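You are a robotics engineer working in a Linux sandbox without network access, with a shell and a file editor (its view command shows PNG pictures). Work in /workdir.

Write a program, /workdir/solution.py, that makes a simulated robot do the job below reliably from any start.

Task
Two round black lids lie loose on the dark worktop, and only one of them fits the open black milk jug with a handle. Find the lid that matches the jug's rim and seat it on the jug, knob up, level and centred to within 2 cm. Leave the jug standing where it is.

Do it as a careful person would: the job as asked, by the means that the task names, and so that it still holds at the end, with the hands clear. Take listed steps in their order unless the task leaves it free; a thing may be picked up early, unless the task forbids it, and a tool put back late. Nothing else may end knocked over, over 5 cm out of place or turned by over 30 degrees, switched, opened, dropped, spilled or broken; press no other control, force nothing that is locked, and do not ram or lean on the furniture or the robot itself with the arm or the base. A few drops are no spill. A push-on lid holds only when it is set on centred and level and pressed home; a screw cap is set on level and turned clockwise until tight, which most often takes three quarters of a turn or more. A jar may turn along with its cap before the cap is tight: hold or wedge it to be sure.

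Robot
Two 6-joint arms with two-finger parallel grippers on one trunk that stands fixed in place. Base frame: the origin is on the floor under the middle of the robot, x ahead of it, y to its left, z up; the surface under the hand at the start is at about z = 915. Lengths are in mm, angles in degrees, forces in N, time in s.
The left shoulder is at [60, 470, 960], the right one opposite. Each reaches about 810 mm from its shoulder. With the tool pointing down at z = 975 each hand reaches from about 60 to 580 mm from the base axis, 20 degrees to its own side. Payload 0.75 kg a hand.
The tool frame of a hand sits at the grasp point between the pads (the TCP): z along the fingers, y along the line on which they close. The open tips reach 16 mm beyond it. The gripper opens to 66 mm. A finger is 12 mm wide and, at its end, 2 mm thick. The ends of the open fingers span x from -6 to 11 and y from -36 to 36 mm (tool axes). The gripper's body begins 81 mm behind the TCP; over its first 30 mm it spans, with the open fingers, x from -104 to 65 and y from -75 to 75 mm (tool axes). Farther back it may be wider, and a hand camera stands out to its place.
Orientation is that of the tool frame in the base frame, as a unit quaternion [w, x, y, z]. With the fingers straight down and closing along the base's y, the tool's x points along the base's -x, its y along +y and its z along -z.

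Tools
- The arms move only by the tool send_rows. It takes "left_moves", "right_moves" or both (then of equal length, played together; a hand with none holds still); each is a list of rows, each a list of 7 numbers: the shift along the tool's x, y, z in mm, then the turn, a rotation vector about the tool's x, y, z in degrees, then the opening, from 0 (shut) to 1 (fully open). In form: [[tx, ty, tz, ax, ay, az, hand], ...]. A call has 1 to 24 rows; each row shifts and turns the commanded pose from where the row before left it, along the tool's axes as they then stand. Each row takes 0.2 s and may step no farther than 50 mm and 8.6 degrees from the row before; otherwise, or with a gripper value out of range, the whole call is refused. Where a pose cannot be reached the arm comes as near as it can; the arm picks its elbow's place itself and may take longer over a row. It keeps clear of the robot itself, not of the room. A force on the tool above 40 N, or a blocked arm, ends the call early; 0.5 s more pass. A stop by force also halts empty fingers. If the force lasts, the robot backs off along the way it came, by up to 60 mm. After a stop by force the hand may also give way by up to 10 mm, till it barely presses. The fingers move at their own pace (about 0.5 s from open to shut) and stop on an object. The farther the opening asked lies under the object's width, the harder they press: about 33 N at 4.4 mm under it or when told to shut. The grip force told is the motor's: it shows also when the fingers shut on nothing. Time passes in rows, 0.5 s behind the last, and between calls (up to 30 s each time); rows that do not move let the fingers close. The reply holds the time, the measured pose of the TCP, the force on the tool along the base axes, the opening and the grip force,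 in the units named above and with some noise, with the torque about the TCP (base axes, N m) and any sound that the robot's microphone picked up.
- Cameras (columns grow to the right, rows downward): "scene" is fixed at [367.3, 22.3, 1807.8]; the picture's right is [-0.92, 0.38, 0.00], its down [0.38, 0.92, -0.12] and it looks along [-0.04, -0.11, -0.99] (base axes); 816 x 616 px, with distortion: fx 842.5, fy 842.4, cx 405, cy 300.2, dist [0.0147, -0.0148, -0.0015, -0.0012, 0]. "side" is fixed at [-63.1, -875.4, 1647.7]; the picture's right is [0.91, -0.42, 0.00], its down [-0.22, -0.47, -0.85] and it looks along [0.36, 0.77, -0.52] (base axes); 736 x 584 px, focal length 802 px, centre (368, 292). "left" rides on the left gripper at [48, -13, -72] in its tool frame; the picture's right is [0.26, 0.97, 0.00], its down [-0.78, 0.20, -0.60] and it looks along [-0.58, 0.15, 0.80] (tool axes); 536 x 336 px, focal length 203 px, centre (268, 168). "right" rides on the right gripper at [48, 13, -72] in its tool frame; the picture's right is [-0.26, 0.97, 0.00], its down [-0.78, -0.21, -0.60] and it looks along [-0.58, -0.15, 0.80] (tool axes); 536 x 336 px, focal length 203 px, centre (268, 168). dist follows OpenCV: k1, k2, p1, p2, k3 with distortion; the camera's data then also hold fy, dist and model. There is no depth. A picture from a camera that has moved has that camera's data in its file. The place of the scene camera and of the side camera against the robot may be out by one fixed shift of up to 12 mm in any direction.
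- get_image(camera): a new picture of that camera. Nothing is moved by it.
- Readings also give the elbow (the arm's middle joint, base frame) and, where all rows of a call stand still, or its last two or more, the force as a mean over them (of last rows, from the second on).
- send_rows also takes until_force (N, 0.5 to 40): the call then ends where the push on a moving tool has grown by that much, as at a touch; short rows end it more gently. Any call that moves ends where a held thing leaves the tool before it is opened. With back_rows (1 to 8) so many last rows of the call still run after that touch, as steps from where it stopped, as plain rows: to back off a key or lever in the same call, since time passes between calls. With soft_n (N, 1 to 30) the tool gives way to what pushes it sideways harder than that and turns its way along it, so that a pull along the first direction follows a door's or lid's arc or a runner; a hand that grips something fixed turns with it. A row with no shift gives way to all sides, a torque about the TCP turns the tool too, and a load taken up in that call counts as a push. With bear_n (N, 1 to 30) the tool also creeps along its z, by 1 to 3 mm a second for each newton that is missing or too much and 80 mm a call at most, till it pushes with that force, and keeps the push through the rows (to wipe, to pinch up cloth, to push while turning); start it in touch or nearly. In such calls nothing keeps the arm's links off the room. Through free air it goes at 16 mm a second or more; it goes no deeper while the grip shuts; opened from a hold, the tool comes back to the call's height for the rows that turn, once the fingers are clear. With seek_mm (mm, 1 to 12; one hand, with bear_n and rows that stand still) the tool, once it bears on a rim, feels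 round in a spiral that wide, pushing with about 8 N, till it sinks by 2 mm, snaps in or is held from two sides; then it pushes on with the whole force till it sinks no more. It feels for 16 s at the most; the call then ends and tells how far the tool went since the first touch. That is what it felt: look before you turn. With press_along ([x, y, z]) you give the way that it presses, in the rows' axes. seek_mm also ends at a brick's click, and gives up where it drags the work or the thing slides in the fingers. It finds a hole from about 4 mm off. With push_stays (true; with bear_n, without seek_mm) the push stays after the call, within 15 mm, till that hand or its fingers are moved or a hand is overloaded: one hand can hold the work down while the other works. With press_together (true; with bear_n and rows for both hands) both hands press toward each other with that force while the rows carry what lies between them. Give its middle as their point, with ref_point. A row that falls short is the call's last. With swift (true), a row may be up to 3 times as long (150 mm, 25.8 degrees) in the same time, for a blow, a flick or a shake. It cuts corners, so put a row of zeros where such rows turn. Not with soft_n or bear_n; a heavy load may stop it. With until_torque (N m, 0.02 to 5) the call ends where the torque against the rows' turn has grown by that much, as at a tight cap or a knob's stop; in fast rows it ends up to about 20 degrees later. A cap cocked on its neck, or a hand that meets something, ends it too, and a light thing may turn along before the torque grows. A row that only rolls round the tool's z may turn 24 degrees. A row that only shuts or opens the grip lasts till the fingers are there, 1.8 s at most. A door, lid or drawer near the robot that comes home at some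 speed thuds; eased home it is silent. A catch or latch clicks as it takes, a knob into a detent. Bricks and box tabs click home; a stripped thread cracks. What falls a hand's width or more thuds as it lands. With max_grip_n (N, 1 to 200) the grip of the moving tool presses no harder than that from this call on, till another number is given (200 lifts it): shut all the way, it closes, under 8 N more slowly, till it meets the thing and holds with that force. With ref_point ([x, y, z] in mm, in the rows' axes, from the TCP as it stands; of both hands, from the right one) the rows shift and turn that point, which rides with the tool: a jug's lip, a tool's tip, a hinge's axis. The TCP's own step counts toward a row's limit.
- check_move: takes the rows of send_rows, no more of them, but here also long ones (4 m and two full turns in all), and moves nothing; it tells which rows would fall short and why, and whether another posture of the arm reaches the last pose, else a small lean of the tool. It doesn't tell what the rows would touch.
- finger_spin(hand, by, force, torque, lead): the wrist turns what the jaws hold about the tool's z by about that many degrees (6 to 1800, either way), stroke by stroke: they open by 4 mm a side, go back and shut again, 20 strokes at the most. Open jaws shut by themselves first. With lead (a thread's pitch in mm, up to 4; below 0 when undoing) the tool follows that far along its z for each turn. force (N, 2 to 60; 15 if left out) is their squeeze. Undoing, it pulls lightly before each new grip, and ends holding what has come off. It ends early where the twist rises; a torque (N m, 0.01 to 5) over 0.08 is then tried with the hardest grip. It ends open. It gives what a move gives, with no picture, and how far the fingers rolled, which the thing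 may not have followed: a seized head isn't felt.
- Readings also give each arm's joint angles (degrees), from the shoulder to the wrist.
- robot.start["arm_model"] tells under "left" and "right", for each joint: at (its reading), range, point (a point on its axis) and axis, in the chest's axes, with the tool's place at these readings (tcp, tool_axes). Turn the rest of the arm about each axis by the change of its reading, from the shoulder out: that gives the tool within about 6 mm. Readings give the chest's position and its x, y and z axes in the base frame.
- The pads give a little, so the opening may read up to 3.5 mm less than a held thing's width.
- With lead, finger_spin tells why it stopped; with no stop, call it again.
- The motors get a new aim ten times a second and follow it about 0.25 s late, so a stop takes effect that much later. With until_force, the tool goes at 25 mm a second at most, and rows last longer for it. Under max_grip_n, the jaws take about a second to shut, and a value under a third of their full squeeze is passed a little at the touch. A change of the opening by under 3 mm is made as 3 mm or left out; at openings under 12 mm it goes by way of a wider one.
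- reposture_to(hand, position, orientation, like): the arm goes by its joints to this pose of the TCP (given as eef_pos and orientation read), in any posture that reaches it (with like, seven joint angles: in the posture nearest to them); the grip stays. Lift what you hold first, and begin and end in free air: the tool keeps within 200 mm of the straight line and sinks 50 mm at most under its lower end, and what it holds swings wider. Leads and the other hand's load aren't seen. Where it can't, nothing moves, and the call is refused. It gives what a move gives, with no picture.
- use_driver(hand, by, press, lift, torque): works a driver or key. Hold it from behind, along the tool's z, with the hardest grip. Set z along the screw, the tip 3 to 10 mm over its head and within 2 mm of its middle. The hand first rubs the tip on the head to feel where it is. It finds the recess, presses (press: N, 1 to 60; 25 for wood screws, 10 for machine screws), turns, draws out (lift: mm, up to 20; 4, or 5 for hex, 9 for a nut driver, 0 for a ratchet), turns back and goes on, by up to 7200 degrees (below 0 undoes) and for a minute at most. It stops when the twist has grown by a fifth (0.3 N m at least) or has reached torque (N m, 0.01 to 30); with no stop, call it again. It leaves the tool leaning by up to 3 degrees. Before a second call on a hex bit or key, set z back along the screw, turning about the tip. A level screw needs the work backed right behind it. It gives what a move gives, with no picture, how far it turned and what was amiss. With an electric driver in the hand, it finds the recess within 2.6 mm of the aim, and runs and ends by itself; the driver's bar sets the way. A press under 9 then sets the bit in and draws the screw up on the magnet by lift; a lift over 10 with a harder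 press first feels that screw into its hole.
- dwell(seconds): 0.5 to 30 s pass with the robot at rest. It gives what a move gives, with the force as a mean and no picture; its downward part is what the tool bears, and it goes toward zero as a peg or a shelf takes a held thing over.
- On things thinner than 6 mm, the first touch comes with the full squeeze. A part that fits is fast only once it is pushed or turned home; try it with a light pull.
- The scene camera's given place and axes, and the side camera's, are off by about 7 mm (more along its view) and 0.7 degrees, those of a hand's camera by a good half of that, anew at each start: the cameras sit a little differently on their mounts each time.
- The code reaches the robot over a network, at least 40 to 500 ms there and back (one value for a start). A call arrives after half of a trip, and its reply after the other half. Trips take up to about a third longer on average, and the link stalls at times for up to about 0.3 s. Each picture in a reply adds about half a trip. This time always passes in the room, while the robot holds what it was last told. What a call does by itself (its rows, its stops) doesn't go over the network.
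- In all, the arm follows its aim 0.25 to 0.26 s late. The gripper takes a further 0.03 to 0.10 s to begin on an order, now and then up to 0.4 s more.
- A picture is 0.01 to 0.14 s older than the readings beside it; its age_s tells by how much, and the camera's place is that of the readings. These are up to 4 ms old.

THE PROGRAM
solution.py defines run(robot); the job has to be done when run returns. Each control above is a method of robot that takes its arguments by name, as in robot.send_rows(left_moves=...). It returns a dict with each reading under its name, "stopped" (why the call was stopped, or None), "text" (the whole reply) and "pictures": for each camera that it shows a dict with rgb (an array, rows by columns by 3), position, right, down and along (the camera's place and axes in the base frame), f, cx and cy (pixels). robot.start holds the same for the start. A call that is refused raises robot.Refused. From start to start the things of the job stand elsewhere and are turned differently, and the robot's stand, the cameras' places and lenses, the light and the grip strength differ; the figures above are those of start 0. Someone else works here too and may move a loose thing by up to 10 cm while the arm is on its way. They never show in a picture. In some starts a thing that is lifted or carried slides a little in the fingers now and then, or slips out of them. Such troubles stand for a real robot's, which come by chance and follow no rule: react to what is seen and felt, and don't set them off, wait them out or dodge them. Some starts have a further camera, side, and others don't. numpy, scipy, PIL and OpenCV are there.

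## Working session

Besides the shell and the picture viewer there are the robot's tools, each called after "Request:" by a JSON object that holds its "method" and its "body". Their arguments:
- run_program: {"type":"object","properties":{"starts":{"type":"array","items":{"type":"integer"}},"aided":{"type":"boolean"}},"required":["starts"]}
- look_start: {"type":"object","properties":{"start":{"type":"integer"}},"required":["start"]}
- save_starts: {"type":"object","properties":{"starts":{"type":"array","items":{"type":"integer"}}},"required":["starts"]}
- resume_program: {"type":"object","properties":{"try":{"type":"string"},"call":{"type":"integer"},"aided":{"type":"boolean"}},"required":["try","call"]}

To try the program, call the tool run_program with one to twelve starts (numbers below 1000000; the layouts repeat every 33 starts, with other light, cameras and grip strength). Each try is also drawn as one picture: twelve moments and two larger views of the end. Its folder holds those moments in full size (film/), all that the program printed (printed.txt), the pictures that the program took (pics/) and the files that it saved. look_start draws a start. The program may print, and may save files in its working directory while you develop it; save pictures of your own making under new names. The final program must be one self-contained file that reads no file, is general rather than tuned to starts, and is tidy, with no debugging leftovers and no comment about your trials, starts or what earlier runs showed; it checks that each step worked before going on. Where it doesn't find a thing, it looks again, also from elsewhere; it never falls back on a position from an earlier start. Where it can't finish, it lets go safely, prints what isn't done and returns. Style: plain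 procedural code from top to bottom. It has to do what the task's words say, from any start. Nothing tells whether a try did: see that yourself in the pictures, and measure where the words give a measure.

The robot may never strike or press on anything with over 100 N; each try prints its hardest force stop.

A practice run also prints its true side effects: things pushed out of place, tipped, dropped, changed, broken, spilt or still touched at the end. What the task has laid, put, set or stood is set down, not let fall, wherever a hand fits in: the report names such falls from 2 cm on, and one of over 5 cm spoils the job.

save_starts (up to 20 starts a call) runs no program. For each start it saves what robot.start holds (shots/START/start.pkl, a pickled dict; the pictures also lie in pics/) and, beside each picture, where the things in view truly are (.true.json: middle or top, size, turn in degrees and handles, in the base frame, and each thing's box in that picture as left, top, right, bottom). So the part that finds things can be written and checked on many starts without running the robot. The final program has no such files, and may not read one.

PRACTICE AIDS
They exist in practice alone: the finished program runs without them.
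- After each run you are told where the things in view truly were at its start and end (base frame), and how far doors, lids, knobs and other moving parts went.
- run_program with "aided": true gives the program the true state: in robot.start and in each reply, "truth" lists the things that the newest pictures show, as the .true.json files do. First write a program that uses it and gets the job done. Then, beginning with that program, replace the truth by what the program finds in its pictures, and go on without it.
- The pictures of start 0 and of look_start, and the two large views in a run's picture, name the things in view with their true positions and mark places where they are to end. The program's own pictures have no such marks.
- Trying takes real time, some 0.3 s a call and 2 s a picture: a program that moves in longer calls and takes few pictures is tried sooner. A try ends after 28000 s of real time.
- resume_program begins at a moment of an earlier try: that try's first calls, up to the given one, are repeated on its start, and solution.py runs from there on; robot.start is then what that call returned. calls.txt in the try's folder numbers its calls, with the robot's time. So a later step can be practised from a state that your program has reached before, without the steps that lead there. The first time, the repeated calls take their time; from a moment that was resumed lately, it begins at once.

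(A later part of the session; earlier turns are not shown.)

```bash
cd /workdir; cat dev/p3.py; cat dev/hook.py; cat dev/build.sh
```

```text
# ---------------------------------------------------------------- the steps of the job

def inspect_jug(arms, world, doubted):
    """Measure the rim with a hand's camera, and correct the scene camera's place by it."""
    seat = world["jug"] - PLUG_DEPTH * UP
    side = min(SHOULDER, key=lambda side: np.linalg.norm(seat - SHOULDER[side]))
    toward = unit(level(seat - SHOULDER[side]))
    cost, R = best_approach(world, side, seat - 45 * toward + 55 * UP, 55, [(0, 0)])
    if R is None:
        cost, R = best_approach(world, side, seat - 90 * toward + 55 * UP, 55, [(0, 0)])
    if R is None:
        raise RuntimeError("the jug is out of reach")
    arm = arms[side]
    travel(arm, seat - 60 * toward, R)
    stand_off(arm, grasp_point(seat, R), R, 60, 60, 6)
    rim = locate(hand_picture(arm), JUG, world["jug"], UP, (45, 45, 25))
    if rim["score"] < GOOD_FIT:
        doubted.append(world["jug"])
        raise RuntimeError("the jug is not where the scene camera saw it")
    p = arm["pose"][0]
    shift = level(p + turn_onto(rim["axis"], UP) @ (rim["centre"] - p) - world["jug"])
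    world.update(pic=dict(world["pic"], position=world["pic"]["position"] + shift),
                 jug=world["jug"] + shift, lid=world["lid"] + shift)
    map_obstacles(world)


def holds_knob(arm):
    return arm["grip"] == 0 and abs(arm["gap"] - 2 * KNOB) < 5


def pick(arm, centre, R, doubted):
    """Close in on the lid by the hand's camera and grip its knob."""
    side, lid = arm["side"], {"centre": centre, "axis": UP}
    p = grasp_point(centre, R)
    travel(arm, p - LID_LOOKS[0][0] * unit(level(R[:, 2])), R)
    grasp_R = R
    for (back, rise), span in zip(LID_LOOKS, ((45, 45, 25), (14, 14, 14), (8, 8, 8))):
        stand_off(arm, p, grasp_R, back, rise, 1.5 + back / 20)
        lid = locate(hand_picture(arm), LID, lid["centre"], lid["axis"], span)
        if lid["score"] < (GOOD_FIT if back else FAIR_FIT) or angle_between(lid["axis"], UP) > 15:
            doubted.append(centre)
            raise RuntimeError("the lid is not where it was seen")
        true_up = turn_onto(UP, lid["axis"])
        p, grasp_R = leaned_out(side, lid["centre"] + true_up @ grasp_point(ZERO, R), true_up @ R, ZERO)
    settle(arm, p, grasp_R, 1.5)
    p, R = arm["pose"]
    arm["held"] = R.T @ (lid["centre"] - p) * (1, 0, 1), R.T @ lid["axis"]
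    arm["taken_from"] = arm["pose"]
    set_grip(arm, 0.0)
    if not holds_knob(arm):
        raise RuntimeError(f"the fingers shut to {arm['gap']} mm, not on the knob")


def see_held_lid(arm, pic, span=8):
    """Where the lid is in the fingers, which it may have slid in."""
    p, R = arm["pose"]
    centre, axis = p + R @ arm["held"][0], R @ arm["held"][1]
    lid = locate(pic, LID, centre, axis, (span,) * 3)
    if lid["score"] < GOOD_FIT:
        swung = [turn(degrees * R[:, 1]) for degrees in (-24, -12, 0, 12, 24)]
        lid = max([lid] + [locate(pic, LID, p + S @ (centre - p), S @ axis, (15, 15, 15), lean=10) for S in swung],
                  key=lambda fit: fit["score"])
    if lid["score"] < FAIR_FIT:
        raise RuntimeError("the lid is not to be seen in the fingers")
    arm["held"] = R.T @ (lid["centre"] - p), R.T @ lid["axis"]
    return lid


def see_lid_and_rim(arm, rim, span):
    if not holds_knob(arm):
        raise RuntimeError("the lid has left the fingers")
    pic = hand_picture(arm)
    lid = see_held_lid(arm, pic)
    body = np.vstack([circle(RIM + 3) + 10 * UP, circle(RIM + 3) + 5 * UP, circle(PLUG + 1), circle(KNOB) + 34 * UP])
    hidden = silhouette(pic, lid["centre"] + body @ turn_onto(UP, lid["axis"]).T)
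    rim = locate(pic, JUG, rim["centre"], rim["axis"], span, hidden)
    if rim["score"] < GOOD_FIT or angle_between(rim["axis"], UP) > 12:
        raise RuntimeError("the jug's rim is not where it was seen")
    return lid, rim


def carry(arm, target, R, back):
    """Lift the lid, check that it came along, and take it over to the target."""
    nod(arm, -SLACK - 2)
    if not holds_knob(arm):
        raise RuntimeError("the lid has left the fingers")
    see_held_lid(arm, hand_picture(arm))
    travel(arm, target - back * unit(level(R[:, 2])), R)


def set_down(arm, p, R):
    """Lower the lid onto the worktop till the hand stops following, and let go."""
    travel(arm, p, R)
    stand_off(arm, p, R, 0, 15, 3)
    for _ in range(8):
        height = arm["pose"][0][2]
        nod(arm, 6 * degrees_per_mm(arm["side"], p), 6.0)
        if height - arm["pose"][0][2] < 2 and height < p[2] + 10:
            break
    set_grip(arm, 1.0)


def descent(side, point, rim):
    """How a point moves for each mm that the shoulder lowers it, in the hand's picture."""
    across = np.cross(UP, point - SHOULDER[side])
    way = turn_onto(UP, rim["axis"]) @ np.cross(across, point - SHOULDER[side])
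    return way / -(way @ rim["axis"])


def line_up(arm, lid, rim):
    """Hover with the lid level and so placed that lowering it by the shoulder takes it into the rim."""
    side = arm["side"]
    for _ in range(8):
        over = rim["centre"] - HOVER * descent(side, rim["centre"], rim)
        R = turn_onto(lid["axis"], rim["axis"]) @ arm["pose"][1]
        settle(arm, *leaned_out(side, over, R, arm["held"][0]), 0.6, arm["held"][0])
        lid, rim = see_lid_and_rim(arm, rim, (7, 7, 7))
        height = (lid["centre"] - rim["centre"]) @ rim["axis"]
        miss = np.linalg.norm(lid["centre"] + height * descent(side, lid["centre"], rim) - rim["centre"])
        if miss < 0.9 and height < HOVER + 5 and angle_between(lid["axis"], rim["axis"]) < 5:
            break
    return lid, rim


def plug_depth(lid, rim):
    """How far the highest point of the plug's lower edge is under the rim."""
    return (rim["centre"] - lid["centre"]) @ rim["axis"] - PLUG * np.sin(np.radians(angle_between(lid["axis"], rim["axis"])))


def seat(arm, jug, R):
    """Put the held lid into the rim, lifting it again whenever it lands on the edge."""
    side = arm["side"]
    p = grasp_point(jug - PLUG_DEPTH * UP, R)
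    stand_off(arm, p, R, *JUG_LOOKS[0], 3)
    p, R = arm["pose"]
    lid, rim = see_lid_and_rim(arm, {"centre": jug, "axis": R @ arm["held"][1]}, (40, 40, 20))
    for _ in range(8):
        lid, rim = line_up(arm, lid, rim)
        drop = (lid["centre"] - rim["centre"]) @ rim["axis"] + PLUG_DEPTH + 3
        nod(arm, drop * degrees_per_mm(side, arm["pose"][0]), 4.0)
        lid = see_held_lid(arm, hand_picture(arm))
        if plug_depth(lid, rim) < 0.5:
            continue
        set_grip(arm, 1.0)
        lid = see_held_lid(arm, hand_picture(arm))
        if plug_depth(lid, rim) > 2.5:
            return
        set_grip(arm, 0.0)
    raise RuntimeError("the lid does not go into the rim")


def let_go(arm):
    """Put a held lid back where it was taken, and open the hand."""
    if holds_knob(arm):
        set_down(arm, *arm["taken_from"])
    elif arm["grip"] < 1:
        set_grip(arm, 1.0)


def attempt(robot, arms, doubted):
    """One go from a new look at the worktop. Tells whether the lid is then on the jug."""
    world = survey(robot, arms, doubted)
    on_jug = world["lid"] is None
    if on_jug:                               # not on the worktop: it may lie on the jug, unchecked
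        world["lid"] = world["jug"] - PLUG_DEPTH * UP
    map_obstacles(world)
    if not on_jug:
        inspect_jug(arms, world, doubted)
    plan = make_plan(world)
    arm = arms[plan["side"]]
    for other in arms.values():
        if other is not arm:
            park(other)
    pick(arm, world["lid"], plan["pick_R"], doubted)
    if plan["relay"]:
        carry(arm, plan["target"], plan["put_R"], 0)
        set_down(arm, grasp_point(plan["target"], plan["put_R"]), plan["put_R"])
        print(f"The {plan['side']} hand set the lid down at {plan['target'][:2].round()}, in better reach.")
        return False
    carry(arm, plan["target"], plan["put_R"], JUG_LOOKS[0][0])
    seat(arm, world["jug"], plan["put_R"])
    return True


def clear_hands(arms):
    for arm in arms.values():
        for _ in range(3):
            try:
                let_go(arm)
                park(arm)
                break
            except (RuntimeError, arm["robot"].Refused) as trouble:
                print(f"While clearing the hands, {trouble}.")


def run(robot):
    arms = {side: take_up_arm(robot, side) for side in SHOULDER}
    doubted, done = [], False
    clear_hands(arms)
    for _ in range(8):
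        try:
            done = attempt(robot, arms, doubted)
        except (RuntimeError, robot.Refused) as trouble:
            print(f"Looking again, as {trouble}.")
        clear_hands(arms)
        if done:
            print("The lid is seated on the jug.")
            return
    print("Not done: the lid is not seated on the jug.")


# ======== development hook (not part of the final program)
import pickle as _pk, time as _tm
np.set_printoptions(precision=1, suppress=True, linewidth=200)
_L, _T, _OUT, _N = [], {}, [], [0]
def _say(*a, loud=False):
    t = ' '.join(str(x) for x in a); _OUT.append(t)
    if loud: print(t)
def _tl():
    l = _T.get('frother lid'); j = _T.get('frother jug')
    s = ''
    if l: s += f"lid {l['centre']} tilt {l.get('tilt')}"
    if j:
        a = np.radians(j['yaw']); s += f" jug {np.array(j['centre'][:2]) - 21 * np.array([np.cos(a), np.sin(a)])} z {j['centre'][2]} tilt {j.get('tilt')}"
    return s
class _R:
    def __init__(s, r): s.r = r; s.start = r.start; s.Refused = r.Refused
    def get_image(s, **k):
        o = s.r.get_image(**k); _N[0] += 1
        _T.clear(); _T.update({t['name']: t for t in o.get('truth', [])})
        _L.append(dict(cam=k['camera'], n=_N[0], truth=dict(_T), fits=[], pic={a: b for a, b in o['pictures'][k['camera']].items() if a != 'rgb'}))
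        return o
    def send_rows(s, **k):
        o = s.r.send_rows(**k); _N[0] += 1; s.t = o['time']
        h = 'left' if 'left_moves' in k else 'right'; f = np.linalg.norm(o[h + '_contact_force'])
        _OUT.append(f"      #{_N[0]} t{o['time']} {h} {len(k[h + '_moves'])} {o[h + '_eef_pos']} gap {o[h + '_finger_gap']} F {o[h + '_contact_force']} q {o[h + '_joint angles']}")
        if o['stopped']: _say('STOPPED', _N[0], o['stopped'], o['text'][:300], loud=True)
        return o
def _wrap(name, after):
    f = globals()[name]
    def g(*a, **k):
        n = _N[0]; r = f(*a, **k); after(r, n, *a, **k); return r
    globals()[name] = g
def _loc(r, n, pic, shape, c, ax, span, *a, **k):
    if _L and 'worktop' not in pic and shape is not FINGERS:
        _L[-1]['fits'].append(('LID' if shape is LID else 'JUG', r)); _L[-1]['pic']['position'] = pic['position']
        _say('   fit', _N[0], 'LID' if shape is LID else 'JUG', r['centre'], 'd', r['centre'] - c, 'ax', np.degrees(r['axis'][:2]), f"{r['score']:.2f}", _tl())
_wrap('locate', _loc)
_wrap('settle', lambda r, n, arm, p, R, tol, *a: _say('  settle', _N[0] - n, 'calls', f'tol {tol:.1f}', arm['pose'][0] - p, 'bias', arm['bias'].round(2)))
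_wrap('survey', lambda r, n, *a: _say('survey', r['jug'], r['lid'], _tl(), loud=True))
_wrap('take_up_arm', lambda r, n, *a: _say('mount', r['mount_error']))
_wrap('inspect_jug', lambda r, n, arms, w, *a: _say('inspected', w['jug'], w['lid']))
def _pl(r, n, w):
    def d(x, R): return f"az {np.degrees(np.arctan2(R[1,2],R[0,2])):.0f} el {posture_of(r['side'],grasp_point(x,R),R)[2]:.0f}"
    _say('plan', r['side'], f"t {180-angle_between(r['pick_R'][:,2],UP):.0f} cost {r['cost']:.1f}", 'RELAY' if r['relay'] else '', d(w['lid'], r['pick_R']), '->', d(r['target'], r['put_R']), loud=True)
_wrap('make_plan', _pl)
_wrap('pick', lambda r, n, arm, *a: _say('picked', _N[0], 'gap', arm['gap'], 'held', arm['held'][0], loud=True))
_wrap('see_held_lid', lambda r, n, arm, *a: _say('   held', arm['held'][0], np.degrees(arm['held'][1])))
def _lu(r, n, arm, *a):
    lid, rim = r[:2]; h = (lid['centre'] - rim['centre']) @ rim['axis']
    _say('lined up', _N[0] - n, 'calls h', round(h, 1), 'miss', lid['centre'] + h * descent(arm['side'], lid['centre'], rim) - rim['centre'], 'tilt', round(angle_between(lid['axis'], rim['axis']), 1), f"{lid['score']:.2f} {rim['score']:.2f}", loud=True)
_wrap('line_up', _lu)
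_wrap('plug_depth', lambda r, n, lid, rim: _say('depth', _N[0], round(r, 1), lid['centre'] - rim['centre'], 'tilt', round(angle_between(lid['axis'], rim['axis']), 1), _tl(), loud=True))
_run = run
def run(robot):
    r = _R(robot)
    try: _run(r)
    finally:
        print('time', r.t, 'calls', _N[0], 'pics', len(_L))
        open('log.txt', 'w').write('\n'.join(_OUT)); _pk.dump(_L, open('log.pkl', 'wb'))
cd /workdir; cat dev/p1.py dev/p2.py dev/p3.py > dev/final.py
if [ "$1" = clean ]; then cp dev/final.py solution.py; else cat dev/final.py dev/hook.py > solution.py; fi
python3 -c "import ast;ast.parse(open('solution.py').read())"; wc -l dev/final.py
```

```bash
cd /workdir; ls runs; cut -c1-230 runs/010_start19/log.txt | head -150
```

```text
003_start0
004_start18
004_start5
005_start13
006_start46
006_start48
006_start57
009_start13
009_start24
010_start1
010_start18
010_start19
010_start23
010_start3
010_start46
010_start48
010_start6
mount [-2.8 -0.4  7.1]
mount [0.1 1.1 0.9]
      #1 t2.5 left 6 [183.4, 397.5, 1181.6] gap 66.0 F [7.5, -2.3, 9.1] q [30.6, -34.8, 0.0, 96.8, -0.2, 117.9, 30.4]
      #2 t5.4 right 9 [183.3, -398.8, 1180.7] gap 66.0 F [6.3, 5.6, 8.9] q [29.7, -35.1, 0.0, 97.2, 0.3, 117.5, 30.0]
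survey [ 620.8  -18.7 1025. ] [ 449.8 -225.5  915. ] lid [459.0, -205.0, 932.0] tilt 0 jug [630.5  -3.1] z 970.0 tilt 0
      #4 t14.6 right 21 [563.2, -69.8, 1179.1] gap 66.0 F [-20.1, -22.0, -16.8] q [46.0, 37.3, 0.0, 26.3, -26.7, 68.6, 30.4]
      #5 t18.0 right 12 [560.6, -36.3, 1108.1] gap 66.0 F [0.3, 0.5, 5.1] q [48.8, 36.3, 0.0, 42.9, -33.2, 55.9, 41.6]
  settle 1 calls tol 6.0 [ 1.6 -1.2  1.1] bias [ 0.3  0.2  0.4  0.3 -0.3 -0.2]
   fit 6 JUG [ 630.3    2.9 1027.1] d [ 9.5 21.6  2.1] ax [-0.6 -1.3] 0.56 lid [459.0, -205.0, 932.0] tilt 0 jug [630.5  -3.1] z 970.0 tilt 0
inspected [ 629.4    1.  1025. ] [ 458.4 -205.7  915. ]
plan right t 55 cost 7.6 RELAY az -6 el 103 -> az 56 el 57
      #7 t22.8 left 2 [181.7, 398.1, 1180.4] gap 66.0 F [3.1, -1.5, 2.3] q [30.8, -35.0, 0.0, 97.1, -0.2, 118.1, 30.4]
      #8 t25.1 right 7 [553.7, -42.0, 1140.6] gap 66.0 F [21.7, 27.1, 11.8] q [48.9, 33.2, 0.0, 43.2, -33.3, 55.9, 41.7]
      #9 t28.3 right 11 [381.8, -192.1, 1174.5] gap 66.0 F [8.9, 13.5, 6.6] q [61.6, -4.0, 0.0, 88.8, -51.3, 75.7, 72.1]
      #10 t31.6 right 12 [379.6, -197.7, 1006.8] gap 66.0 F [1.6, 3.2, 6.8] q [61.7, 0.9, 0.0, 116.5, -64.4, 57.8, 103.5]
  settle 1 calls tol 5.2 [-0.3 -0.8  3.8] bias [ 0.2  0.5  0.5 -0.1 -0.2 -0.4]
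   fit 11 LID [ 457.7 -200.1  913.8] d [-0.6  5.6 -1.2] ax [-1.1 -1. ] 0.56 lid [459.0, -205.0, 932.0] tilt 0 jug [630.5  -3.1] z 970.0 tilt 0
      #12 t34.5 right 5 [420.2, -198.3, 961.5] gap 66.0 F [-4.5, -2.7, 3.4] q [55.8, 8.6, 0.0, 116.8, -72.3, 49.5, 110.6]
      #13 t35.9 right 2 [421.1, -198.6, 960.5] gap 66.0 F [-9.7, -10.4, 1.0] q [55.7, 8.8, 0.0, 116.7, -72.5, 49.5, 110.9]
  settle 2 calls tol 3.0 [-2.3 -1.4 -3.2] bias [-0.1  0.5 -0.8  0.1 -0.  -0.5]
   fit 14 LID [ 456.5 -202.   913.4] d [-1.2 -1.9 -0.4] ax [-0.8 -1.4] 0.45 lid [459.0, -205.0, 932.0] tilt 0 jug [630.5  -3.1] z 970.0 tilt 0
      #15 t38.5 right 4 [450.9, -202.1, 950.9] gap 66.0 F [-9.3, -10.3, 1.0] q [51.4, 12.2, 0.0, 114.0, -74.6, 45.9, 110.9]
  settle 1 calls tol 1.5 [-1.3  0.1  1.5] bias [-0.3  0.5 -0.7 -0.3 -0.5 -0.3]
   fit 16 LID [ 456.  -202.2  913.7] d [-0.6 -0.3  0.3] ax [-0.6 -1. ] 0.45 lid [459.0, -205.0, 932.0] tilt 0 jug [630.5  -3.1] z 970.0 tilt 0
      #17 t40.7 right 2 [454.0, -200.8, 945.2] gap 66.0 F [-7.7, -8.1, 1.8] q [51.2, 13.2, 0.0, 113.9, -75.8, 45.4, 112.4]
      #18 t42.1 right 2 [454.9, -200.2, 945.8] gap 66.0 F [0.1, 0.8, 5.4] q [51.1, 13.3, 0.0, 113.8, -76.4, 45.3, 113.4]
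      #19 t43.5 right 2 [453.4, -201.0, 943.6] gap 66.0 F [2.8, 3.8, 4.8] q [51.2, 13.3, 0.0, 114.0, -75.9, 45.3, 112.4]
      #20 t44.9 right 2 [452.0, -202.2, 940.9] gap 66.0 F [4.4, 6.0, 4.7] q [51.2, 13.3, 0.0, 114.4, -75.9, 45.2, 112.6]
  settle 4 calls tol 1.5 [ 0.3  0.1 -0.8] bias [ 0.   0.2  0.5 -0.1  0.1 -0.4]
      #21 t46.7 right 2 [451.6, -202.1, 941.0] gap 20.5 F [1.8, 1.2, 2.9] q [51.2, 13.3, 0.0, 114.5, -75.8, 45.3, 112.2]
picked 21 gap 20.5 held [20.1 -0.  18.7]
      #22 t48.9 right 6 [451.4, -202.6, 968.3] gap 20.5 F [9.1, 14.1, -2.7] q [51.1, 9.7, 0.0, 114.6, -75.7, 45.1, 112.2]
   fit 23 LID [ 456.9 -201.2  941.5] d [0.6 0.1 0.2] ax [-3.  -4.3] 0.42 lid [459.0, -205.0, 960.0] tilt 4 jug [630.5  -3.1] z 970.0 tilt 0
   held [19.7  0.2 19. ] [-46.7  -0.7 -33.2]
      #24 t51.9 right 6 [448.9, -205.3, 1008.5] gap 20.5 F [9.1, 8.9, -3.7] q [51.2, 4.4, 0.0, 114.8, -75.3, 45.1, 112.2]
      #25 t56.8 right 20 [436.5, 75.1, 1178.3] gap 20.5 F [-18.1, -25.6, -17.4] q [55.4, 37.7, 0.0, 26.0, -0.1, 61.6, 0.2]
      #26 t58.2 right 2 [436.4, 75.2, 1178.7] gap 20.5 F [-15.5, -22.9, -14.7] q [55.4, 37.7, 0.0, 25.9, 0.0, 61.7, 0.2]
      #27 t61.9 right 14 [450.1, 95.4, 958.5] gap 20.5 F [3.3, 4.1, 6.0] q [55.4, 39.0, 0.0, 67.1, 0.0, 19.1, -0.3]
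  settle 1 calls tol 3.0 [ 2.4 -1.3  0.5] bias [ 0.2 -0.   0.7  0.1 -0.1 -0.1]
      #28 t63.5 right 3 [448.2, 95.4, 950.4] gap 20.5 F [-5.9, -7.7, 1.1] q [55.5, 39.5, 0.0, 67.1, 0.6, 19.4, -1.0]
      #29 t65.1 right 3 [447.9, 95.4, 946.0] gap 20.5 F [1.0, 1.1, 6.1] q [55.5, 39.9, 0.0, 67.1, 0.7, 19.4, -1.2]
      #30 t66.6 right 3 [448.4, 95.8, 945.0] gap 20.5 F [-4.0, -6.3, 3.3] q [55.5, 40.0, 0.0, 67.2, 0.7, 19.1, -1.1]
      #31 t68.8 right 2 [448.1, 95.3, 944.2] gap 66.0 F [-2.3, -4.4, -2.4] q [55.5, 40.0, 0.0, 67.3, 0.7, 19.2, -1.0]
      #32 t70.2 left 2 [180.5, 398.7, 1180.9] gap 66.0 F [1.5, 0.3, 0.6] q [30.8, -35.3, 0.0, 97.2, -0.2, 118.1, 30.4]
      #33 t72.6 right 7 [448.3, 94.4, 973.9] gap 66.0 F [11.6, 16.1, -4.3] q [55.5, 37.4, 0.0, 67.4, -0.4, 19.4, -0.1]
      #34 t78.4 right 24 [270.5, -277.0, 1163.1] gap 66.0 F [7.8, 9.0, 9.2] q [44.3, -21.2, 0.0, 92.9, -2.6, 92.7, 30.3]
      #35 t80.8 right 7 [182.1, -399.0, 1179.0] gap 66.0 F [6.0, 4.6, 10.7] q [29.5, -35.6, 0.0, 97.8, 0.6, 117.2, 30.0]
survey [ 620.8  -18.8 1025. ] [439.8  81.3 915. ] lid [451.0, 98.0, 932.0] tilt 0 jug [630.5  -3.1] z 970.0 tilt 0
      #37 t90.2 right 21 [564.2, -71.1, 1176.1] gap 66.0 F [-17.7, -19.2, -13.7] q [45.8, 37.4, 0.0, 26.6, -26.7, 68.6, 30.2]
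      #38 t93.6 right 12 [558.0, -37.1, 1105.2] gap 66.0 F [-11.7, -14.2, -4.4] q [48.9, 35.9, 0.0, 43.7, -33.3, 56.2, 41.9]
  settle 1 calls tol 6.0 [-0.9 -2.  -1.8] bias [ 0.4  0.   0.2  0.2 -0.6 -0.6]
   fit 39 JUG [ 630.4    2.9 1027.1] d [ 9.6 21.6  2.1] ax [-0.9 -1.4] 0.56 lid [451.0, 98.0, 932.0] tilt 0 jug [630.5  -3.1] z 970.0 tilt 0
inspected [ 629.2    0.9 1025. ] [448.2 101.  915. ]
plan left t 61 cost 1.9  az -28 el 103 -> az -39 el 28
      #40 t97.1 right 7 [552.1, -42.8, 1136.0] gap 66.0 F [-1.5, -3.5, -10.6] q [49.0, 33.1, 0.0, 43.8, -33.2, 56.4, 41.7]
      #41 t102.4 right 22 [182.6, -398.5, 1181.4] gap 66.0 F [5.8, 6.1, 9.8] q [29.4, -35.2, 0.0, 97.0, 0.7, 117.7, 30.0]
      #42 t106.6 left 16 [376.2, 139.6, 1174.0] gap 66.0 F [-6.7, 11.4, -7.8] q [57.4, -11.3, 0.0, 99.9, -40.5, 42.9, 47.4]
      #43 t109.7 left 11 [379.1, 137.2, 1005.5] gap 66.0 F [0.6, -3.5, 6.4] q [57.1, -2.3, 0.0, 124.7, -90.4, 25.9, 105.4]
  settle 1 calls tol 5.2 [ 0.9 -0.3  2.5] bias [ 0.   0.4  0.2  0.3 -0.1 -0.4]
   fit 44 LID [450.   59.  933.7] d [  1.8 -42.   18.7] ax [-0.5 -0.9] 0.25 lid [478.0, 26.0, 932.0] tilt 0 jug [630.5  -3.1] z 970.0 tilt 0
      #45 t112.8 left 6 [376.4, 140.6, 1030.1] gap 66.0 F [5.6, -7.4, -4.9] q [57.1, -5.6, 0.0, 124.9, -90.0, 25.8, 105.1]
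      #46 t118.3 left 22 [181.5, 396.8, 1175.7] gap 66.0 F [0.2, -2.6, -9.6] q [31.5, -34.9, 0.0, 98.1, -0.4, 117.7, 31.4]
      #47 t119.6 right 2 [180.9, -399.5, 1180.0] gap 66.0 F [3.1, 3.4, 2.0] q [29.3, -35.4, 0.0, 97.4, 0.8, 117.9, 30.0]
survey [ 620.8  -18.7 1025. ] [467.8   8.5 915. ] lid [478.0, 26.0, 932.0] tilt 0 jug [630.5  -3.1] z 970.0 tilt 0
      #49 t129.2 right 21 [565.0, -71.5, 1175.7] gap 66.0 F [-16.6, -18.3, -12.5] q [45.7, 37.3, 0.0, 26.9, -26.5, 68.3, 30.2]
      #50 t132.6 right 12 [559.1, -34.8, 1107.5] gap 66.0 F [-15.2, -18.3, -7.8] q [49.1, 36.3, 0.0, 43.0, -33.9, 56.1, 41.8]
  settle 1 calls tol 6.0 [0.2 0.3 0.5] bias [ 0.4 -0.3  0.7  0.1 -0.9 -0.5]
   fit 51 JUG [ 630.5    3.  1027. ] d [ 9.7 21.6  2. ] ax [-0.7 -1.5] 0.56 lid [478.0, 26.0, 932.0] tilt 0 jug [630.5  -3.1] z 970.0 tilt 0
inspected [ 629.5    0.9 1025. ] [476.5  28.1 915. ]
plan left t 61 cost 2.0  az -31 el 85 -> az -39 el 28
      #52 t135.9 right 7 [551.9, -41.2, 1143.2] gap 66.0 F [11.5, 14.5, 3.1] q [49.2, 33.0, 0.0, 43.3, -33.7, 55.9, 41.7]
      #53 t141.3 right 22 [183.2, -398.5, 1179.9] gap 66.0 F [6.0, 5.6, 10.2] q [29.3, -35.2, 0.0, 97.4, 0.7, 117.4, 30.1]
      #54 t146.1 left 19 [406.8, 68.6, 1173.9] gap 66.0 F [-6.4, 11.1, -5.8] q [57.9, 2.3, 0.0, 84.6, -36.7, 42.3, 42.7]
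      #55 t149.5 left 12 [408.1, 68.6, 1002.0] gap 66.0 F [1.2, -2.8, 5.6] q [57.6, 9.5, 0.0, 109.8, -83.7, 23.5, 97.1]
  settle 1 calls tol 5.2 [-0.5  0.2 -1. ] bias [ 0.1  0.1  0.1  0.3  0.1 -0.3]
   fit 56 LID [482.4  20.1 915.2] d [ 5.9 -8.   0.2] ax [-0.9  0.7] 0.52 lid [478.0, 26.0, 932.0] tilt 0 jug [630.5  -3.1] z 970.0 tilt 0
      #57 t152.3 left 5 [448.8, 39.8, 958.9] gap 66.0 F [-10.0, 11.6, 3.8] q [55.0, 21.2, 0.0, 101.9, -95.6, 21.2, 108.0]
      #58 t153.7 left 2 [452.6, 38.0, 964.6] gap 66.0 F [-10.8, 11.9, 0.8] q [54.7, 21.2, 0.0, 100.9, -94.8, 20.8, 107.0]
  settle 2 calls tol 3.0 [-0.1  0.1 -0.5] bias [ 0.2 -0.  -0.6  0.1 -0.2 -0.3]
   fit 59 LID [483.   18.4 914.9] d [ 0.5 -1.8 -0.4] ax [-0.6  0.6] 0.41 lid [478.0, 26.0, 932.0] tilt 0 jug [630.5  -3.1] z 970.0 tilt 0
      #60 t156.1 left 3 [479.9, 20.8, 954.2] gap 66.0 F [-10.8, 12.9, 3.2] q [53.3, 27.1, 0.0, 93.3, -90.8, 20.0, 102.2]
      #61 t157.5 left 2 [480.1, 19.5, 955.0] gap 66.0 F [-5.8, 5.3, 4.8] q [53.2, 27.2, 0.0, 93.2, -92.0, 19.5, 103.4]
      #62 t159.1 left 2 [480.9, 18.7, 954.2] gap 66.0 F [0.5, -1.5, 4.4] q [53.2, 27.4, 0.0, 93.2, -93.7, 19.5, 105.0]
      #63 t160.4 left 2 [479.0, 20.9, 949.0] gap 66.0 F [-0.7, 0.7, 2.0] q [53.2, 27.4, 0.0, 93.8, -93.0, 19.5, 104.2]
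  settle 4 calls tol 1.5 [-0.2  0.2 -1.8] bias [ 0.1 -0.1  0.1 -0.1 -0.1 -0.4]
   fit 64 LID [480.4  19.9 914.7] d [-2.5  1.5 -0.1] ax [-1.4  0.7] 0.40 lid [478.0, 26.0, 932.0] tilt 0 jug [630.5  -3.1] z 970.0 tilt 0
      #65 t162.6 left 2 [478.6, 22.6, 947.5] gap 66.0 F [4.1, -1.7, 5.1] q [53.4, 27.5, 0.0, 94.6, -97.3, 20.4, 109.1]
      #66 t164.1 left 2 [476.4, 22.7, 943.2] gap 66.0 F [3.6, -1.9, 5.2] q [53.5, 27.6, 0.0, 95.2, -99.4, 20.5, 111.0]
  settle 2 calls tol 1.5 [0.1 0.4 0.6] bias [-0.1  0.1  0.4 -0.  -0.5  0. ]
      #67 t165.9 left 2 [475.7, 22.9, 942.9] gap 20.2 F [3.5, -2.6, 5.8] q [53.6, 27.7, 0.0, 95.5, -100.7, 20.7, 112.1]
picked 67 gap 20.2 held [23.  -0.  17.4]
      #68 t168.1 left 6 [475.4, 23.7, 971.4] gap 20.2 F [5.6, -9.1, -6.5] q [53.7, 24.8, 0.0, 95.5, -99.3, 20.8, 110.7]
   fit 69 LID [481.8  20.6 943.8] d [1.4 0.3 0.7] ax [-2.6  1.7] 0.31 lid [479.0, 27.0, 961.0] tilt 2 jug [630.5  -3.1] z 970.0 tilt 0
   fit 69 LID [487.6  22.4 957.6] d [-2.3  7.6  9.5] ax [-21.7  13.9] 0.17 lid [479.0, 27.0, 961.0] tilt 2 jug [630.5  -3.1] z 970.0 tilt 0
   fit 69 LID [488.9  17.2 945.8] d [ 3.4 -0.2  0.7] ax [-10.7   6.5] 0.25 lid [479.0, 27.0, 961.0] tilt 2 jug [630.5  -3.1] z 970.0 tilt 0
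   fit 69 LID [482.1  20.7 943.7] d [1.7 0.4 0.5] ax [-2.6  1.5] 0.32 lid [479.0, 27.0, 961.0] tilt 2 jug [630.5  -3.1] z 970.0 tilt 0
   fit 69 LID [487.   39.5 935.9] d [11.6 16.2 -6.7] ax [ 6.6 -4.3] 0.30 lid [479.0, 27.0, 961.0] tilt 2 jug [630.5  -3.1] z 970.0 tilt 0
   fit 69 LID [476.7  30.1 934.7] d [ 6.6  3.7 -8.5] ax [17.9 -7.9] 0.25 lid [479.0, 27.0, 961.0] tilt 2 jug [630.5  -3.1] z 970.0 tilt 0
   held [22.   1.2 18.3] [-50.6  -0.8 -26.8]
      #70 t171.9 left 6 [473.0, 26.1, 1027.1] gap 20.2 F [7.4, -8.2, -6.6] q [53.8, 19.6, 0.0, 95.6, -99.9, 21.0, 111.4]
      #71 t175.4 left 13 [586.4, 32.5, 1173.1] gap 20.2 F [-25.2, 18.3, -15.9] q [39.8, 38.8, 0.0, 28.4, -0.5, 52.7, 0.1]
      #72 t179.0 left 13 [598.3, 24.5, 1089.8] gap 20.2 F [-1.6, 2.3, 2.7] q [39.7, 36.1, 0.0, 50.2, -0.5, 32.9, 0.1]
  settle 1 calls tol 3.0 [-1.1 -1.2 -2.2] bias [ 0.1 -0.1  0.   0.2 -0.2 -0.3]
   fit 73 LID [ 602.1   23.2 1061.4] d [-1.1  1.  -0.2] ax [ 1.  -1.9] 0.33 lid [602.0, 27.0, 1083.0] tilt 1 jug [630.5  -3.1] z 970.0 tilt 0
   fit 73 LID [ 598.8   22.9 1074.3] d [-12.9   7.8   8. ] ax [-16.9  13.5] 0.17 lid [602.0, 27.0, 1083.0] tilt 1 jug [630.5  -3.1] z 970.0 tilt 0
   fit 73 LID [ 609.    18.2 1062.9] d [ 1.3 -0.3 -0.5] ax [-7.1  4.6] 0.25 lid [602.0, 27.0, 1083.0] tilt 1 jug [630.5  -3.1] z 970.0 tilt 0
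   fit 73 LID [ 602.1   23.2 1061.4] d [-1.2  1.  -0.3] ax [ 1.1 -2. ] 0.32 lid [602.0, 27.0, 1083.0] tilt 1 jug [630.5  -3.1] z 970.0 tilt 0
   fit 73 LID [ 603.7   24.3 1052.1] d [ 5.  -1.7 -9.1] ax [  7.4 -11. ] 0.27 lid [602.0, 27.0, 1083.0] tilt 1 jug [630.5  -3.1] z 970.0 tilt 0
   fit 73 LID [ 596.9   31.4 1053.5] d [ 2.8  1.7 -8.5] ax [ 18.8 -13.7] 0.22 lid [602.0, 27.0, 1083.0] tilt 1 jug [630.5  -3.1] z 970.0 tilt 0
   held [22.9  1.2 17.1] [-51.   -0.5 -26.1]
   fit 73 JUG [ 630.4   -7.2 1020.1] d [ 0.9 -8.1 -4.9] ax [-0.1 -0.1] 0.56 lid [602.0, 27.0, 1083.0] tilt 1 jug [630.5  -3.1] z 970.0 tilt 0
      #74 t182.9 left 5 [626.5, -2.1, 1055.7] gap 20.2 F [-27.3, 24.1, -8.7] q [39.9, 48.0, 0.0, 35.8, -0.7, 34.2, 1.1]
      #75 t184.4 left 2 [626.8, -4.7, 1059.8] gap 20.2 F [3.5, -2.0, 5.6] q [40.0, 48.1, 0.0, 35.4, -0.2, 33.3, 0.7]
      #76 t187.0 left 8 [624.6, -4.9, 1062.3] gap 20.2 F [-12.9, 10.8, -1.8] q [40.2, 47.7, 0.0, 35.5, -0.7, 33.9, 0.9]
      #77 t188.3 left 2 [624.6, -5.3, 1061.0] gap 20.2 F [6.9, -4.6, 6.1] q [40.2, 47.8, 0.0, 35.6, -0.8, 33.7, 1.0]
      #78 t189.7 left 2 [624.6, -5.5, 1059.2] gap 20.2 F [-9.8, 8.2, -0.6] q [40.2, 47.9, 0.0, 35.7, -0.7, 33.7, 1.0]
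      #79 t191.1 left 2 [624.4, -5.7, 1058.8] gap 20.2 F [-1.7, -0.3, 3.3] q [40.2, 47.9, 0.0, 35.7, -0.5, 33.7, 0.9]
      #80 t192.4 left 2 [625.2, -4.7, 1058.4] gap 20.2 F [-2.8, 2.4, 2.3] q [40.1, 47.9, 0.0, 35.8, -0.3, 33.6, 0.7]
  settle 7 calls tol 0.6 [-0.2 -0.3 -0.9] bias [ 0.2 -1.   1.7 -0.1 -1.9 -0.6]
   fit 81 LID [ 628.9   -6.3 1029.4] d [-0.6  0.5 -0.8] ax [ 1.4 -0.2] 0.35 lid [630.0, -2.0, 1052.0] tilt 1 jug [630.5  -3.1] z 970.0 tilt 0
   held [24.   1.3 16.8] [-51.4   0.4 -25.2]
   fit 81 JUG [ 629.8   -7.3 1020.1] d [-0.7 -0.1  0. ] ax [ 0.7 -0.4] 0.59 lid [630.0, -2.0, 1052.0] tilt 1 jug [630.5  -3.1] z 970.0 tilt 0
lined up 8 calls h 9.2 miss [-0.3  0.5  0. ] tilt 0.7 0.35 0.59
      #82 t195.6 left 6 [627.3, -5.1, 1043.1] gap 20.2 F [-23.2, 17.7, -3.8] q [40.0, 48.8, 0.0, 36.6, -0.6, 32.7, 1.1]
   fit 83 LID [ 635.5  -10.7 1015. ] d [ 4.8 -4.2  0.9] ax [ 4.3 -2.5] 0.35 lid [632.0, -3.0, 1036.0] tilt 1 jug [630.5  -3.1] z 970.0 tilt 0
   held [20.1  1.1 22. ] [-52.7   0.5 -22.6]
depth 83 2.2 [ 5.8 -3.4 -5.2] tilt 4.1 lid [632.0, -3.0, 1036.0] tilt 1 jug [630.5  -3.1] z 970.0 tilt 0
      #84 t198.9 left 2 [627.1, -5.0, 1042.9] gap 66.0 F [-8.7, 7.5, -3.7] q [40.0, 48.8, 0.0, 36.5, -0.6, 33.0, 1.1]
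   fit 85 LID [ 635.2   -9.6 1014.8] d [-0.1  0.9  0.1] ax [ 4.7 -3.1] 0.35 lid [632.0, -3.0, 1036.0] tilt 0 jug [630.5  -3.1] z 970.0 tilt 0
   held [20.4  1.7 21.4] [-52.9   0.3 -22.1]
depth 85 1.9 [ 5.4 -2.2 -5.3] tilt 4.8 lid [632.0, -3.0, 1036.0] tilt 0 jug [630.5  -3.1] z 970.0 tilt 0
      #86 t201.4 left 2 [627.4, -5.0, 1043.5] gap 20.2 F [-8.3, 6.3, 0.3] q [40.0, 48.8, 0.0, 36.4, -0.8, 32.9, 1.1]
      #87 t203.4 left 10 [624.7, -2.3, 1056.0] gap 20.2 F [-27.4, 21.5, -8.3] q [40.0, 46.8, 0.0, 38.5, -0.8, 31.9, 1.7]
STOPPED 87 stopped in row 5 (left hand): the force on the tool passed its limit at 40 N (the readings are from after the stop); the commanded pose is now the measured one time: 203.4
left_eef_pos: [624.7, -2.3, 1056.0]
left_orientation: [0.49, 0.282, 0.805, -0.18]
left_contact_force: [-27.4, 21.5, -8.3]
left_torque: [-0.12, -0.29, 0.02]
left_finger_gap: 20.2
left_gripper_force: 33.2
left_joint angles: [40.0, 46.8, 0.0, 38.5, -0.8, 31.9, 1.7]
left_elbow: [259.1, 303.0
      #88 t205.8 left 7 [619.8, 1.8, 1095.1] gap 20.2 F [16.2, -12.7, -0.7] q [40.0, 43.6, 0.0, 38.8, -1.0, 31.5, 1.7]
      #89 t208.7 left 10 [480.9, 19.4, 1165.2] gap 20.2 F [15.8, -18.9, 6.6] q [53.3, 18.7, 0.0, 64.8, -31.3, 41.1, 34.9]
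      #90 t212.5 left 14 [477.8, 26.9, 970.8] gap 20.2 F [3.2, -2.3, 4.6] q [53.2, 24.7, 0.0, 95.8, -100.0, 20.7, 111.7]
      #91 t213.9 left 2 [476.3, 28.5, 954.4] gap 20.2 F [-9.9, 12.8, 2.0] q [53.2, 25.8, 0.0, 95.8, -95.6, 20.4, 106.7]
      #92 t215.2 left 2 [475.6, 23.4, 957.6] gap 20.2 F [-9.7, 14.5, 2.0] q [53.6, 26.1, 0.0, 94.6, -92.8, 20.4, 103.9]
  settle 3 calls tol 3.0 [-0.8  0.7 -0.6] bias [-0.2  0.3 -0.6 -0.1  0.6 -0.4]
      #93 t216.8 left 3 [475.1, 22.4, 951.6] gap 20.2 F [-9.2, 14.6, 2.4] q [53.7, 26.7, 0.0, 94.4, -92.1, 20.5, 103.5]
      #94 t218.4 left 3 [475.1, 22.1, 947.3] gap 20.2 F [-4.6, 7.8, 4.1] q [53.7, 27.2, 0.0, 94.3, -92.3, 20.5, 103.7]
```

```bash
cd /workdir; cat > dev/fr.py <<'E'
import re,sys,glob,numpy as np,ast
sys.path.insert(0,'dev')
from final import *
np.set_printoptions(precision=1,suppress=True,linewidth=200)
for d in sorted(glob.glob('runs/0[01][09]_*')):
    rows={'left':[],'right':[]}
    for l in open(d+'/log.txt'):
        m=re.match(r'\s+#(\d+) t([\d.]+) (\w+) (\d+) (\[.*?\]) gap ([\d.]+) F (\[.*?\]) q (\[.*?\])',l)
        if not m: continue
        side=m[3];p=np.array(ast.literal_eval(m[5]));F=np.array(ast.literal_eval(m[7]));q=ast.literal_eval(m[8])
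        s,e=np.radians(q[1]),np.radians(q[3])
        az=np.radians(q[0]-90 if side=='left' else 90-q[0]) if 0 else None
        # azimuth from the reading
        az=np.radians(-q[0] if side=='left' else q[0])
        u=np.array([np.cos(az),np.sin(az),0]);fu,fz=F@u,F[2]
        r=.3059*np.sin(s)+.3*np.sin(s+e);h=.3059*np.cos(s)+.3*np.cos(s+e)
        ts=fu*h-fz*r; te=fu*.3*np.cos(s+e)-fz*.3*np.sin(s+e)
        rows[side].append((q[1],q[3],r,ts,te,np.linalg.norm(F)))
    for side,a in rows.items():
        a=np.array(a)
        if len(a)>8: print(d[5:],side,len(a),'ts',np.percentile(a[:,3],[0,5,50,95,100]),'te',np.percentile(a[:,4],[0,5,50,95,100]),'Fmax',a[:,5].max().round(),'at e',a[a[:,5].argmax(),1])
E
python3 dev/fr.py; grep -n -B3 -A1 STOPPED runs/010_start6/log.txt | cut -c1-170 | grep -v "^--" | grep -v orientation | head -70
```

```text
009_start13 right 54 ts [-3.7 -3.3 -1.9  2.4  4.1] te [-2.4 -1.9  0.2  2.5  2.7] Fmax 28.0 at e 59.8
009_start24 left 27 ts [-4.4 -4.1 -2.2  5.   5.4] te [-2.6 -2.3 -0.1  2.4  2.7] Fmax 38.0 at e 31.5
010_start1 left 16 ts [-2.4 -1.9  0.9  2.8  2.9] te [-2.5 -2.3  0.6  2.8  2.9] Fmax 15.0 at e 100.2
010_start1 right 87 ts [-5.1 -4.  -2.6  4.4  9.2] te [-2.1 -1.8  0.1  1.9  2.5] Fmax 32.0 at e 39.6
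010_start18 right 170 ts [-5.7 -3.9 -2.3  1.4  4.6] te [-2.9 -1.9 -0.   1.9  2.6] Fmax 35.0 at e 35.0
010_start19 left 262 ts [-5.2 -4.  -1.9  4.2  5.7] te [-2.3 -2.   0.   2.   2.8] Fmax 38.0 at e 31.0
010_start19 right 61 ts [-3.9 -3.8 -0.6  4.6  5.9] te [-2.5 -2.2 -0.1  2.2  2.9] Fmax 37.0 at e 43.2
010_start23 right 30 ts [-4.8 -4.  -1.8  4.1  5. ] te [-2.  -1.7 -0.3  2.   2.1] Fmax 33.0 at e 31.0
010_start3 left 51 ts [-4.5 -4.2 -1.5  3.7  6.5] te [-2.4 -2.3  0.2  2.9  3.1] Fmax 35.0 at e 27.1
010_start46 right 132 ts [-4.9 -4.  -1.6  3.   5.1] te [-2.5 -1.5  0.2  2.3  2.9] Fmax 27.0 at e 61.2
010_start48 left 28 ts [-4.1 -3.9 -2.2  5.1  5.7] te [-2.6 -2.3 -0.2  2.3  2.9] Fmax 37.0 at e 30.9
010_start6 left 134 ts [-5.1 -4.1 -2.2  5.3  6.4] te [-2.7 -2.2  0.   2.3  3.4] Fmax 40.0 at e 34.8
010_start6 right 42 ts [-10.6  -8.1  -0.9   3.7   4.5] te [-2.8 -2.4  0.   2.2  2.9] Fmax 31.0 at e 104.1
2-mount [-1.8 -0.5  4.1]
3-      #1 t3.6 left 12 [181.0, 397.8, 1180.4] gap 66.0 F [6.1, -6.3, 10.4] q [30.5, -35.3, 0.0, 97.3, 0.3, 117.8, 30.5]
4-      #2 t4.9 right 10 [237.7, -612.4, 1146.5] gap 66.0 F [-4.1, 2.1, -8.9] q [-37.2, -21.9, 0.0, 95.3, -1.8, 107.5, -25.2]
5:STOPPED 2 stopped in row 4 (right hand): the force on the tool passed its limit at 47 N (the readings are from after the stop); the commanded pose is now the measured o
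6-left_eef_pos: [180.8, 398.1, 1180.2]
12-left_joint angles: [30.4, -35.3, 0.0, 97.3, 0.3, 117.8, 30.4]
13-left_elbow: [-47.9, 533.1, 12
14-      #3 t6.1 right 10 [231.8, -602.2, 1146.4] gap 66.0 F [-7.9, 4.7, -10.3] q [-35.8, -23.5, 0.0, 96.6, -2.0, 108.4, -18.2]
15:STOPPED 3 stopped in row 3 (right hand): the force on the tool passed its limit at 47 N (the readings are from after the stop); the commanded pose is now the measured 
16-left_eef_pos: [180.9, 398.1, 1180.3]
22-left_joint angles: [30.4, -35.3, 0.0, 97.3, 0.3, 117.8, 30.4]
23-left_elbow: [-47.9, 533.1, 1238
24-      #4 t7.2 right 11 [225.8, -590.3, 1146.4] gap 66.0 F [-7.3, 5.3, -10.4] q [-33.1, -25.1, 0.0, 97.9, -3.1, 109.8, -9.2]
25:STOPPED 4 stopped in row 3 (right hand): the force on the tool passed its limit at 43 N (the readings are from after the stop); the commanded pose is now the measured 
26-left_eef_pos: [180.8, 398.1, 1180.3]
39-inspected [ 573.6  128.5 1025. ] [ 544.7 -131.3  915. ]
40-plan left t 61 cost 3.2  az -51 el 18 -> az -18 el 74
41-      #9 t19.8 right 11 [210.9, -565.2, 1151.2] gap 66.0 F [-6.4, 2.5, -8.8] q [-27.8, -29.0, 0.0, 99.7, -4.3, 112.7, 4.0]
42:STOPPED 9 stopped in row 4 (right hand): the force on the tool passed its limit at 40 N (the readings are from after the stop); the commanded pose is now the measured 
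43-left_eef_pos: [523.9, 159.1, 1105.8]
71-   fit 25 LID [ 544.4 -131.5  921.6] d [-3.4  3.   0.4] ax [-1.3  1.9] 0.40 lid [550.0, -125.0, 932.0] tilt 0 jug [575.4 133.5] z 970.0 tilt 0
72-      #26 t55.0 left 3 [542.1, -130.2, 960.5] gap 66.0 F [-24.1, 29.6, -1.2] q [51.1, 61.0, 0.0, 29.6, 0.9, 25.9, -0.7]
73-      #27 t56.5 left 8 [542.5, -130.8, 973.5] gap 66.0 F [-24.8, 29.8, -3.0] q [51.1, 60.2, 0.0, 29.5, 1.0, 25.7, -0.5]
74:STOPPED 27 stopped in row 5 (left hand): the force on the tool passed its limit at 40 N (the readings are from after the stop); the commanded pose is now the measured 
75-left_eef_pos: [542.5, -130.8, 973.5]
81-left_joint angles: [51.1, 60.2, 0.0, 29.5, 1.0, 25.7, -0.5]
82-left_elbow: [241.8, 244.2
83-      #28 t58.0 left 8 [541.8, -130.2, 976.5] gap 66.0 F [12.4, -15.8, 3.9] q [51.1, 59.5, 0.0, 30.5, 1.1, 25.0, -0.4]
84:STOPPED 28 stopped in row 5 (left hand): the force on the tool passed its limit at 40 N (the readings are from after the stop); the commanded pose is now the measured 
85-left_eef_pos: [541.8, -130.2, 976.5]
91-left_joint angles: [51.1, 59.5, 0.0, 30.5, 1.1, 25.0, -0.4]
92-left_elbow: [241.1, 244.9, 
93-      #29 t59.8 left 8 [541.0, -129.7, 997.4] gap 66.0 F [8.8, -11.3, 4.4] q [51.1, 58.0, 0.0, 30.4, 1.3, 25.3, -0.6]
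94:STOPPED 29 stopped in row 7 (left hand): the force on the tool passed its limit at 40 N (the readings are from after the stop); the commanded pose is now the measured 
95-left_eef_pos: [541.0, -129.7, 997.4]
101-left_joint angles: [51.1, 58.0, 0.0, 30.4, 1.3, 25.3, -0.6]
102-left_elbow: [239.2, 247.1, 1
103-      #30 t61.1 left 8 [540.4, -129.2, 999.0] gap 66.0 F [-17.0, 20.0, -4.5] q [51.1, 57.5, 0.0, 31.0, 1.4, 24.9, -0.6]
104:STOPPED 30 stopped in row 4 (left hand): the force on the tool passed its limit at 40 N (the readings are from after the stop); the commanded pose is now the measured
105-left_eef_pos: [540.4, -129.2, 999.0]
114-survey [ 580.2  134.9 1025. ] [ 551.3 -124.6  915. ] lid [550.0, -125.0, 932.0] tilt 0 jug [575.4 133.5] z 970.0 tilt 0
115-      #33 t67.3 left 8 [538.3, -126.3, 1041.4] gap 66.0 F [14.2, -16.6, -3.7] q [51.1, 54.1, 0.0, 31.6, 1.2, 24.7, -0.5]
116-      #34 t68.3 left 15 [534.2, -121.6, 1062.8] gap 66.0 F [-10.6, 13.1, 0.4] q [51.1, 51.4, 0.0, 33.1, 1.3, 25.2, -0.4]
117:STOPPED 34 stopped in row 2 (left hand): the force on the tool passed its limit at 40 N (the readings are from after the stop); the commanded pose is now the measured
118-left_eef_pos: [534.2, -121.6, 1062.8]
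124-left_joint angles: [51.1, 51.4, 0.0, 33.1, 1.3, 25.2, -0.4]
125-left_elbow: [230.1, 259.0,
126-      #35 t69.7 left 8 [534.0, -120.8, 1063.5] gap 66.0 F [-10.6, 11.9, -3.8] q [51.1, 50.8, 0.0, 34.4, 1.1, 24.1, -0.3]
127:STOPPED 35 stopped in row 5 (left hand): the force on the tool passed its limit at 40 N (the readings are from after the stop); the commanded pose is now the measured
128-left_eef_pos: [534.0, -120.8, 1063.5]
134-left_joint angles: [51.1, 50.8, 0.0, 34.4, 1.1, 24.1, -0.3]
135-left_elbow: [229.2, 260.
136-      #36 t71.3 left 7 [531.9, -118.3, 1083.4] gap 66.0 F [-15.8, 20.1, -2.9] q [51.1, 49.2, 0.0, 34.4, 1.2, 24.3, -0.3]
137:STOPPED 36 stopped in row 6 (left hand): the force on the tool passed its limit at 40 N (the readings are from after the stop); the commanded pose is now the measured
138-left_eef_pos: [531.9, -118.3, 1083.4]
144-left_joint angles: [51.1, 49.2, 0.0, 34.4, 1.2, 24.3, -0.3]
145-left_elbow: [227.1, 263.
146-      #37 t72.8 left 7 [530.4, -116.4, 1096.4] gap 66.0 F [-3.8, 3.4, 1.4] q [51.1, 48.0, 0.0, 35.0, 1.1, 23.7, -0.3]
147:STOPPED 37 stopped in row 5 (left hand): the force on the tool passed its limit at 40 N (the readings are from after the stop); the commanded pose is now the measured
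148-left_eef_pos: [530.4, -116.4, 1096.4]
199-      #71 t128.8 right 3 [498.8, -128.7, 954.6] gap 20.4 F [-14.7, -13.1, 21.4] q [44.6, 17.6, 0.0, 104.3, -74.3, 19.7, 86.3]
200-      #72 t129.9 right 3 [499.4, -128.1, 954.7] gap 20.4 F [-15.1, -14.5, 22.4] q [44.6, 17.7, 0.0, 104.1, -74.0, 19.8, 85.9]
201-      #73 t130.8 right 2 [497.0, -127.1, 940.3] gap 46.1 F [-1.3, -1.5, -1.9] q [44.8, 19.1, 0.0, 104.1, -72.9, 19.8, 85.6]
202:STOPPED 73 stopped in row 1 (right hand): the force on the tool passed its limit at 40 N (the readings are from after the stop); the commanded pose is now the measure
203-left_eef_pos: [179.7, 398.8, 1179.3]
243-   held [19.4 -0.4 17.9] [-46.8   0.1 -33.1]
244-      #98 t173.6 left 7 [479.3, -105.4, 1044.1] gap 20.4 F [13.5, -17.0, -1.2] q [53.8, 38.5, 0.0, 56.6, 1.0, 20.7, -0.8]
245-      #99 t175.6 left 15 [493.8, -69.4, 1156.2] gap 20.4 F [-19.9, 24.8, -15.5] q [52.0, 36.5, 0.0, 37.7, -4.3, 43.2, 5.6]
246:STOPPED 99 stopped in row 8 (left hand): the force on the tool passed its limit at 40 N (the readings are from after the stop); the commanded pose is now the measured
247-left_eef_pos: [493.8, -69.4, 1156.2]
```

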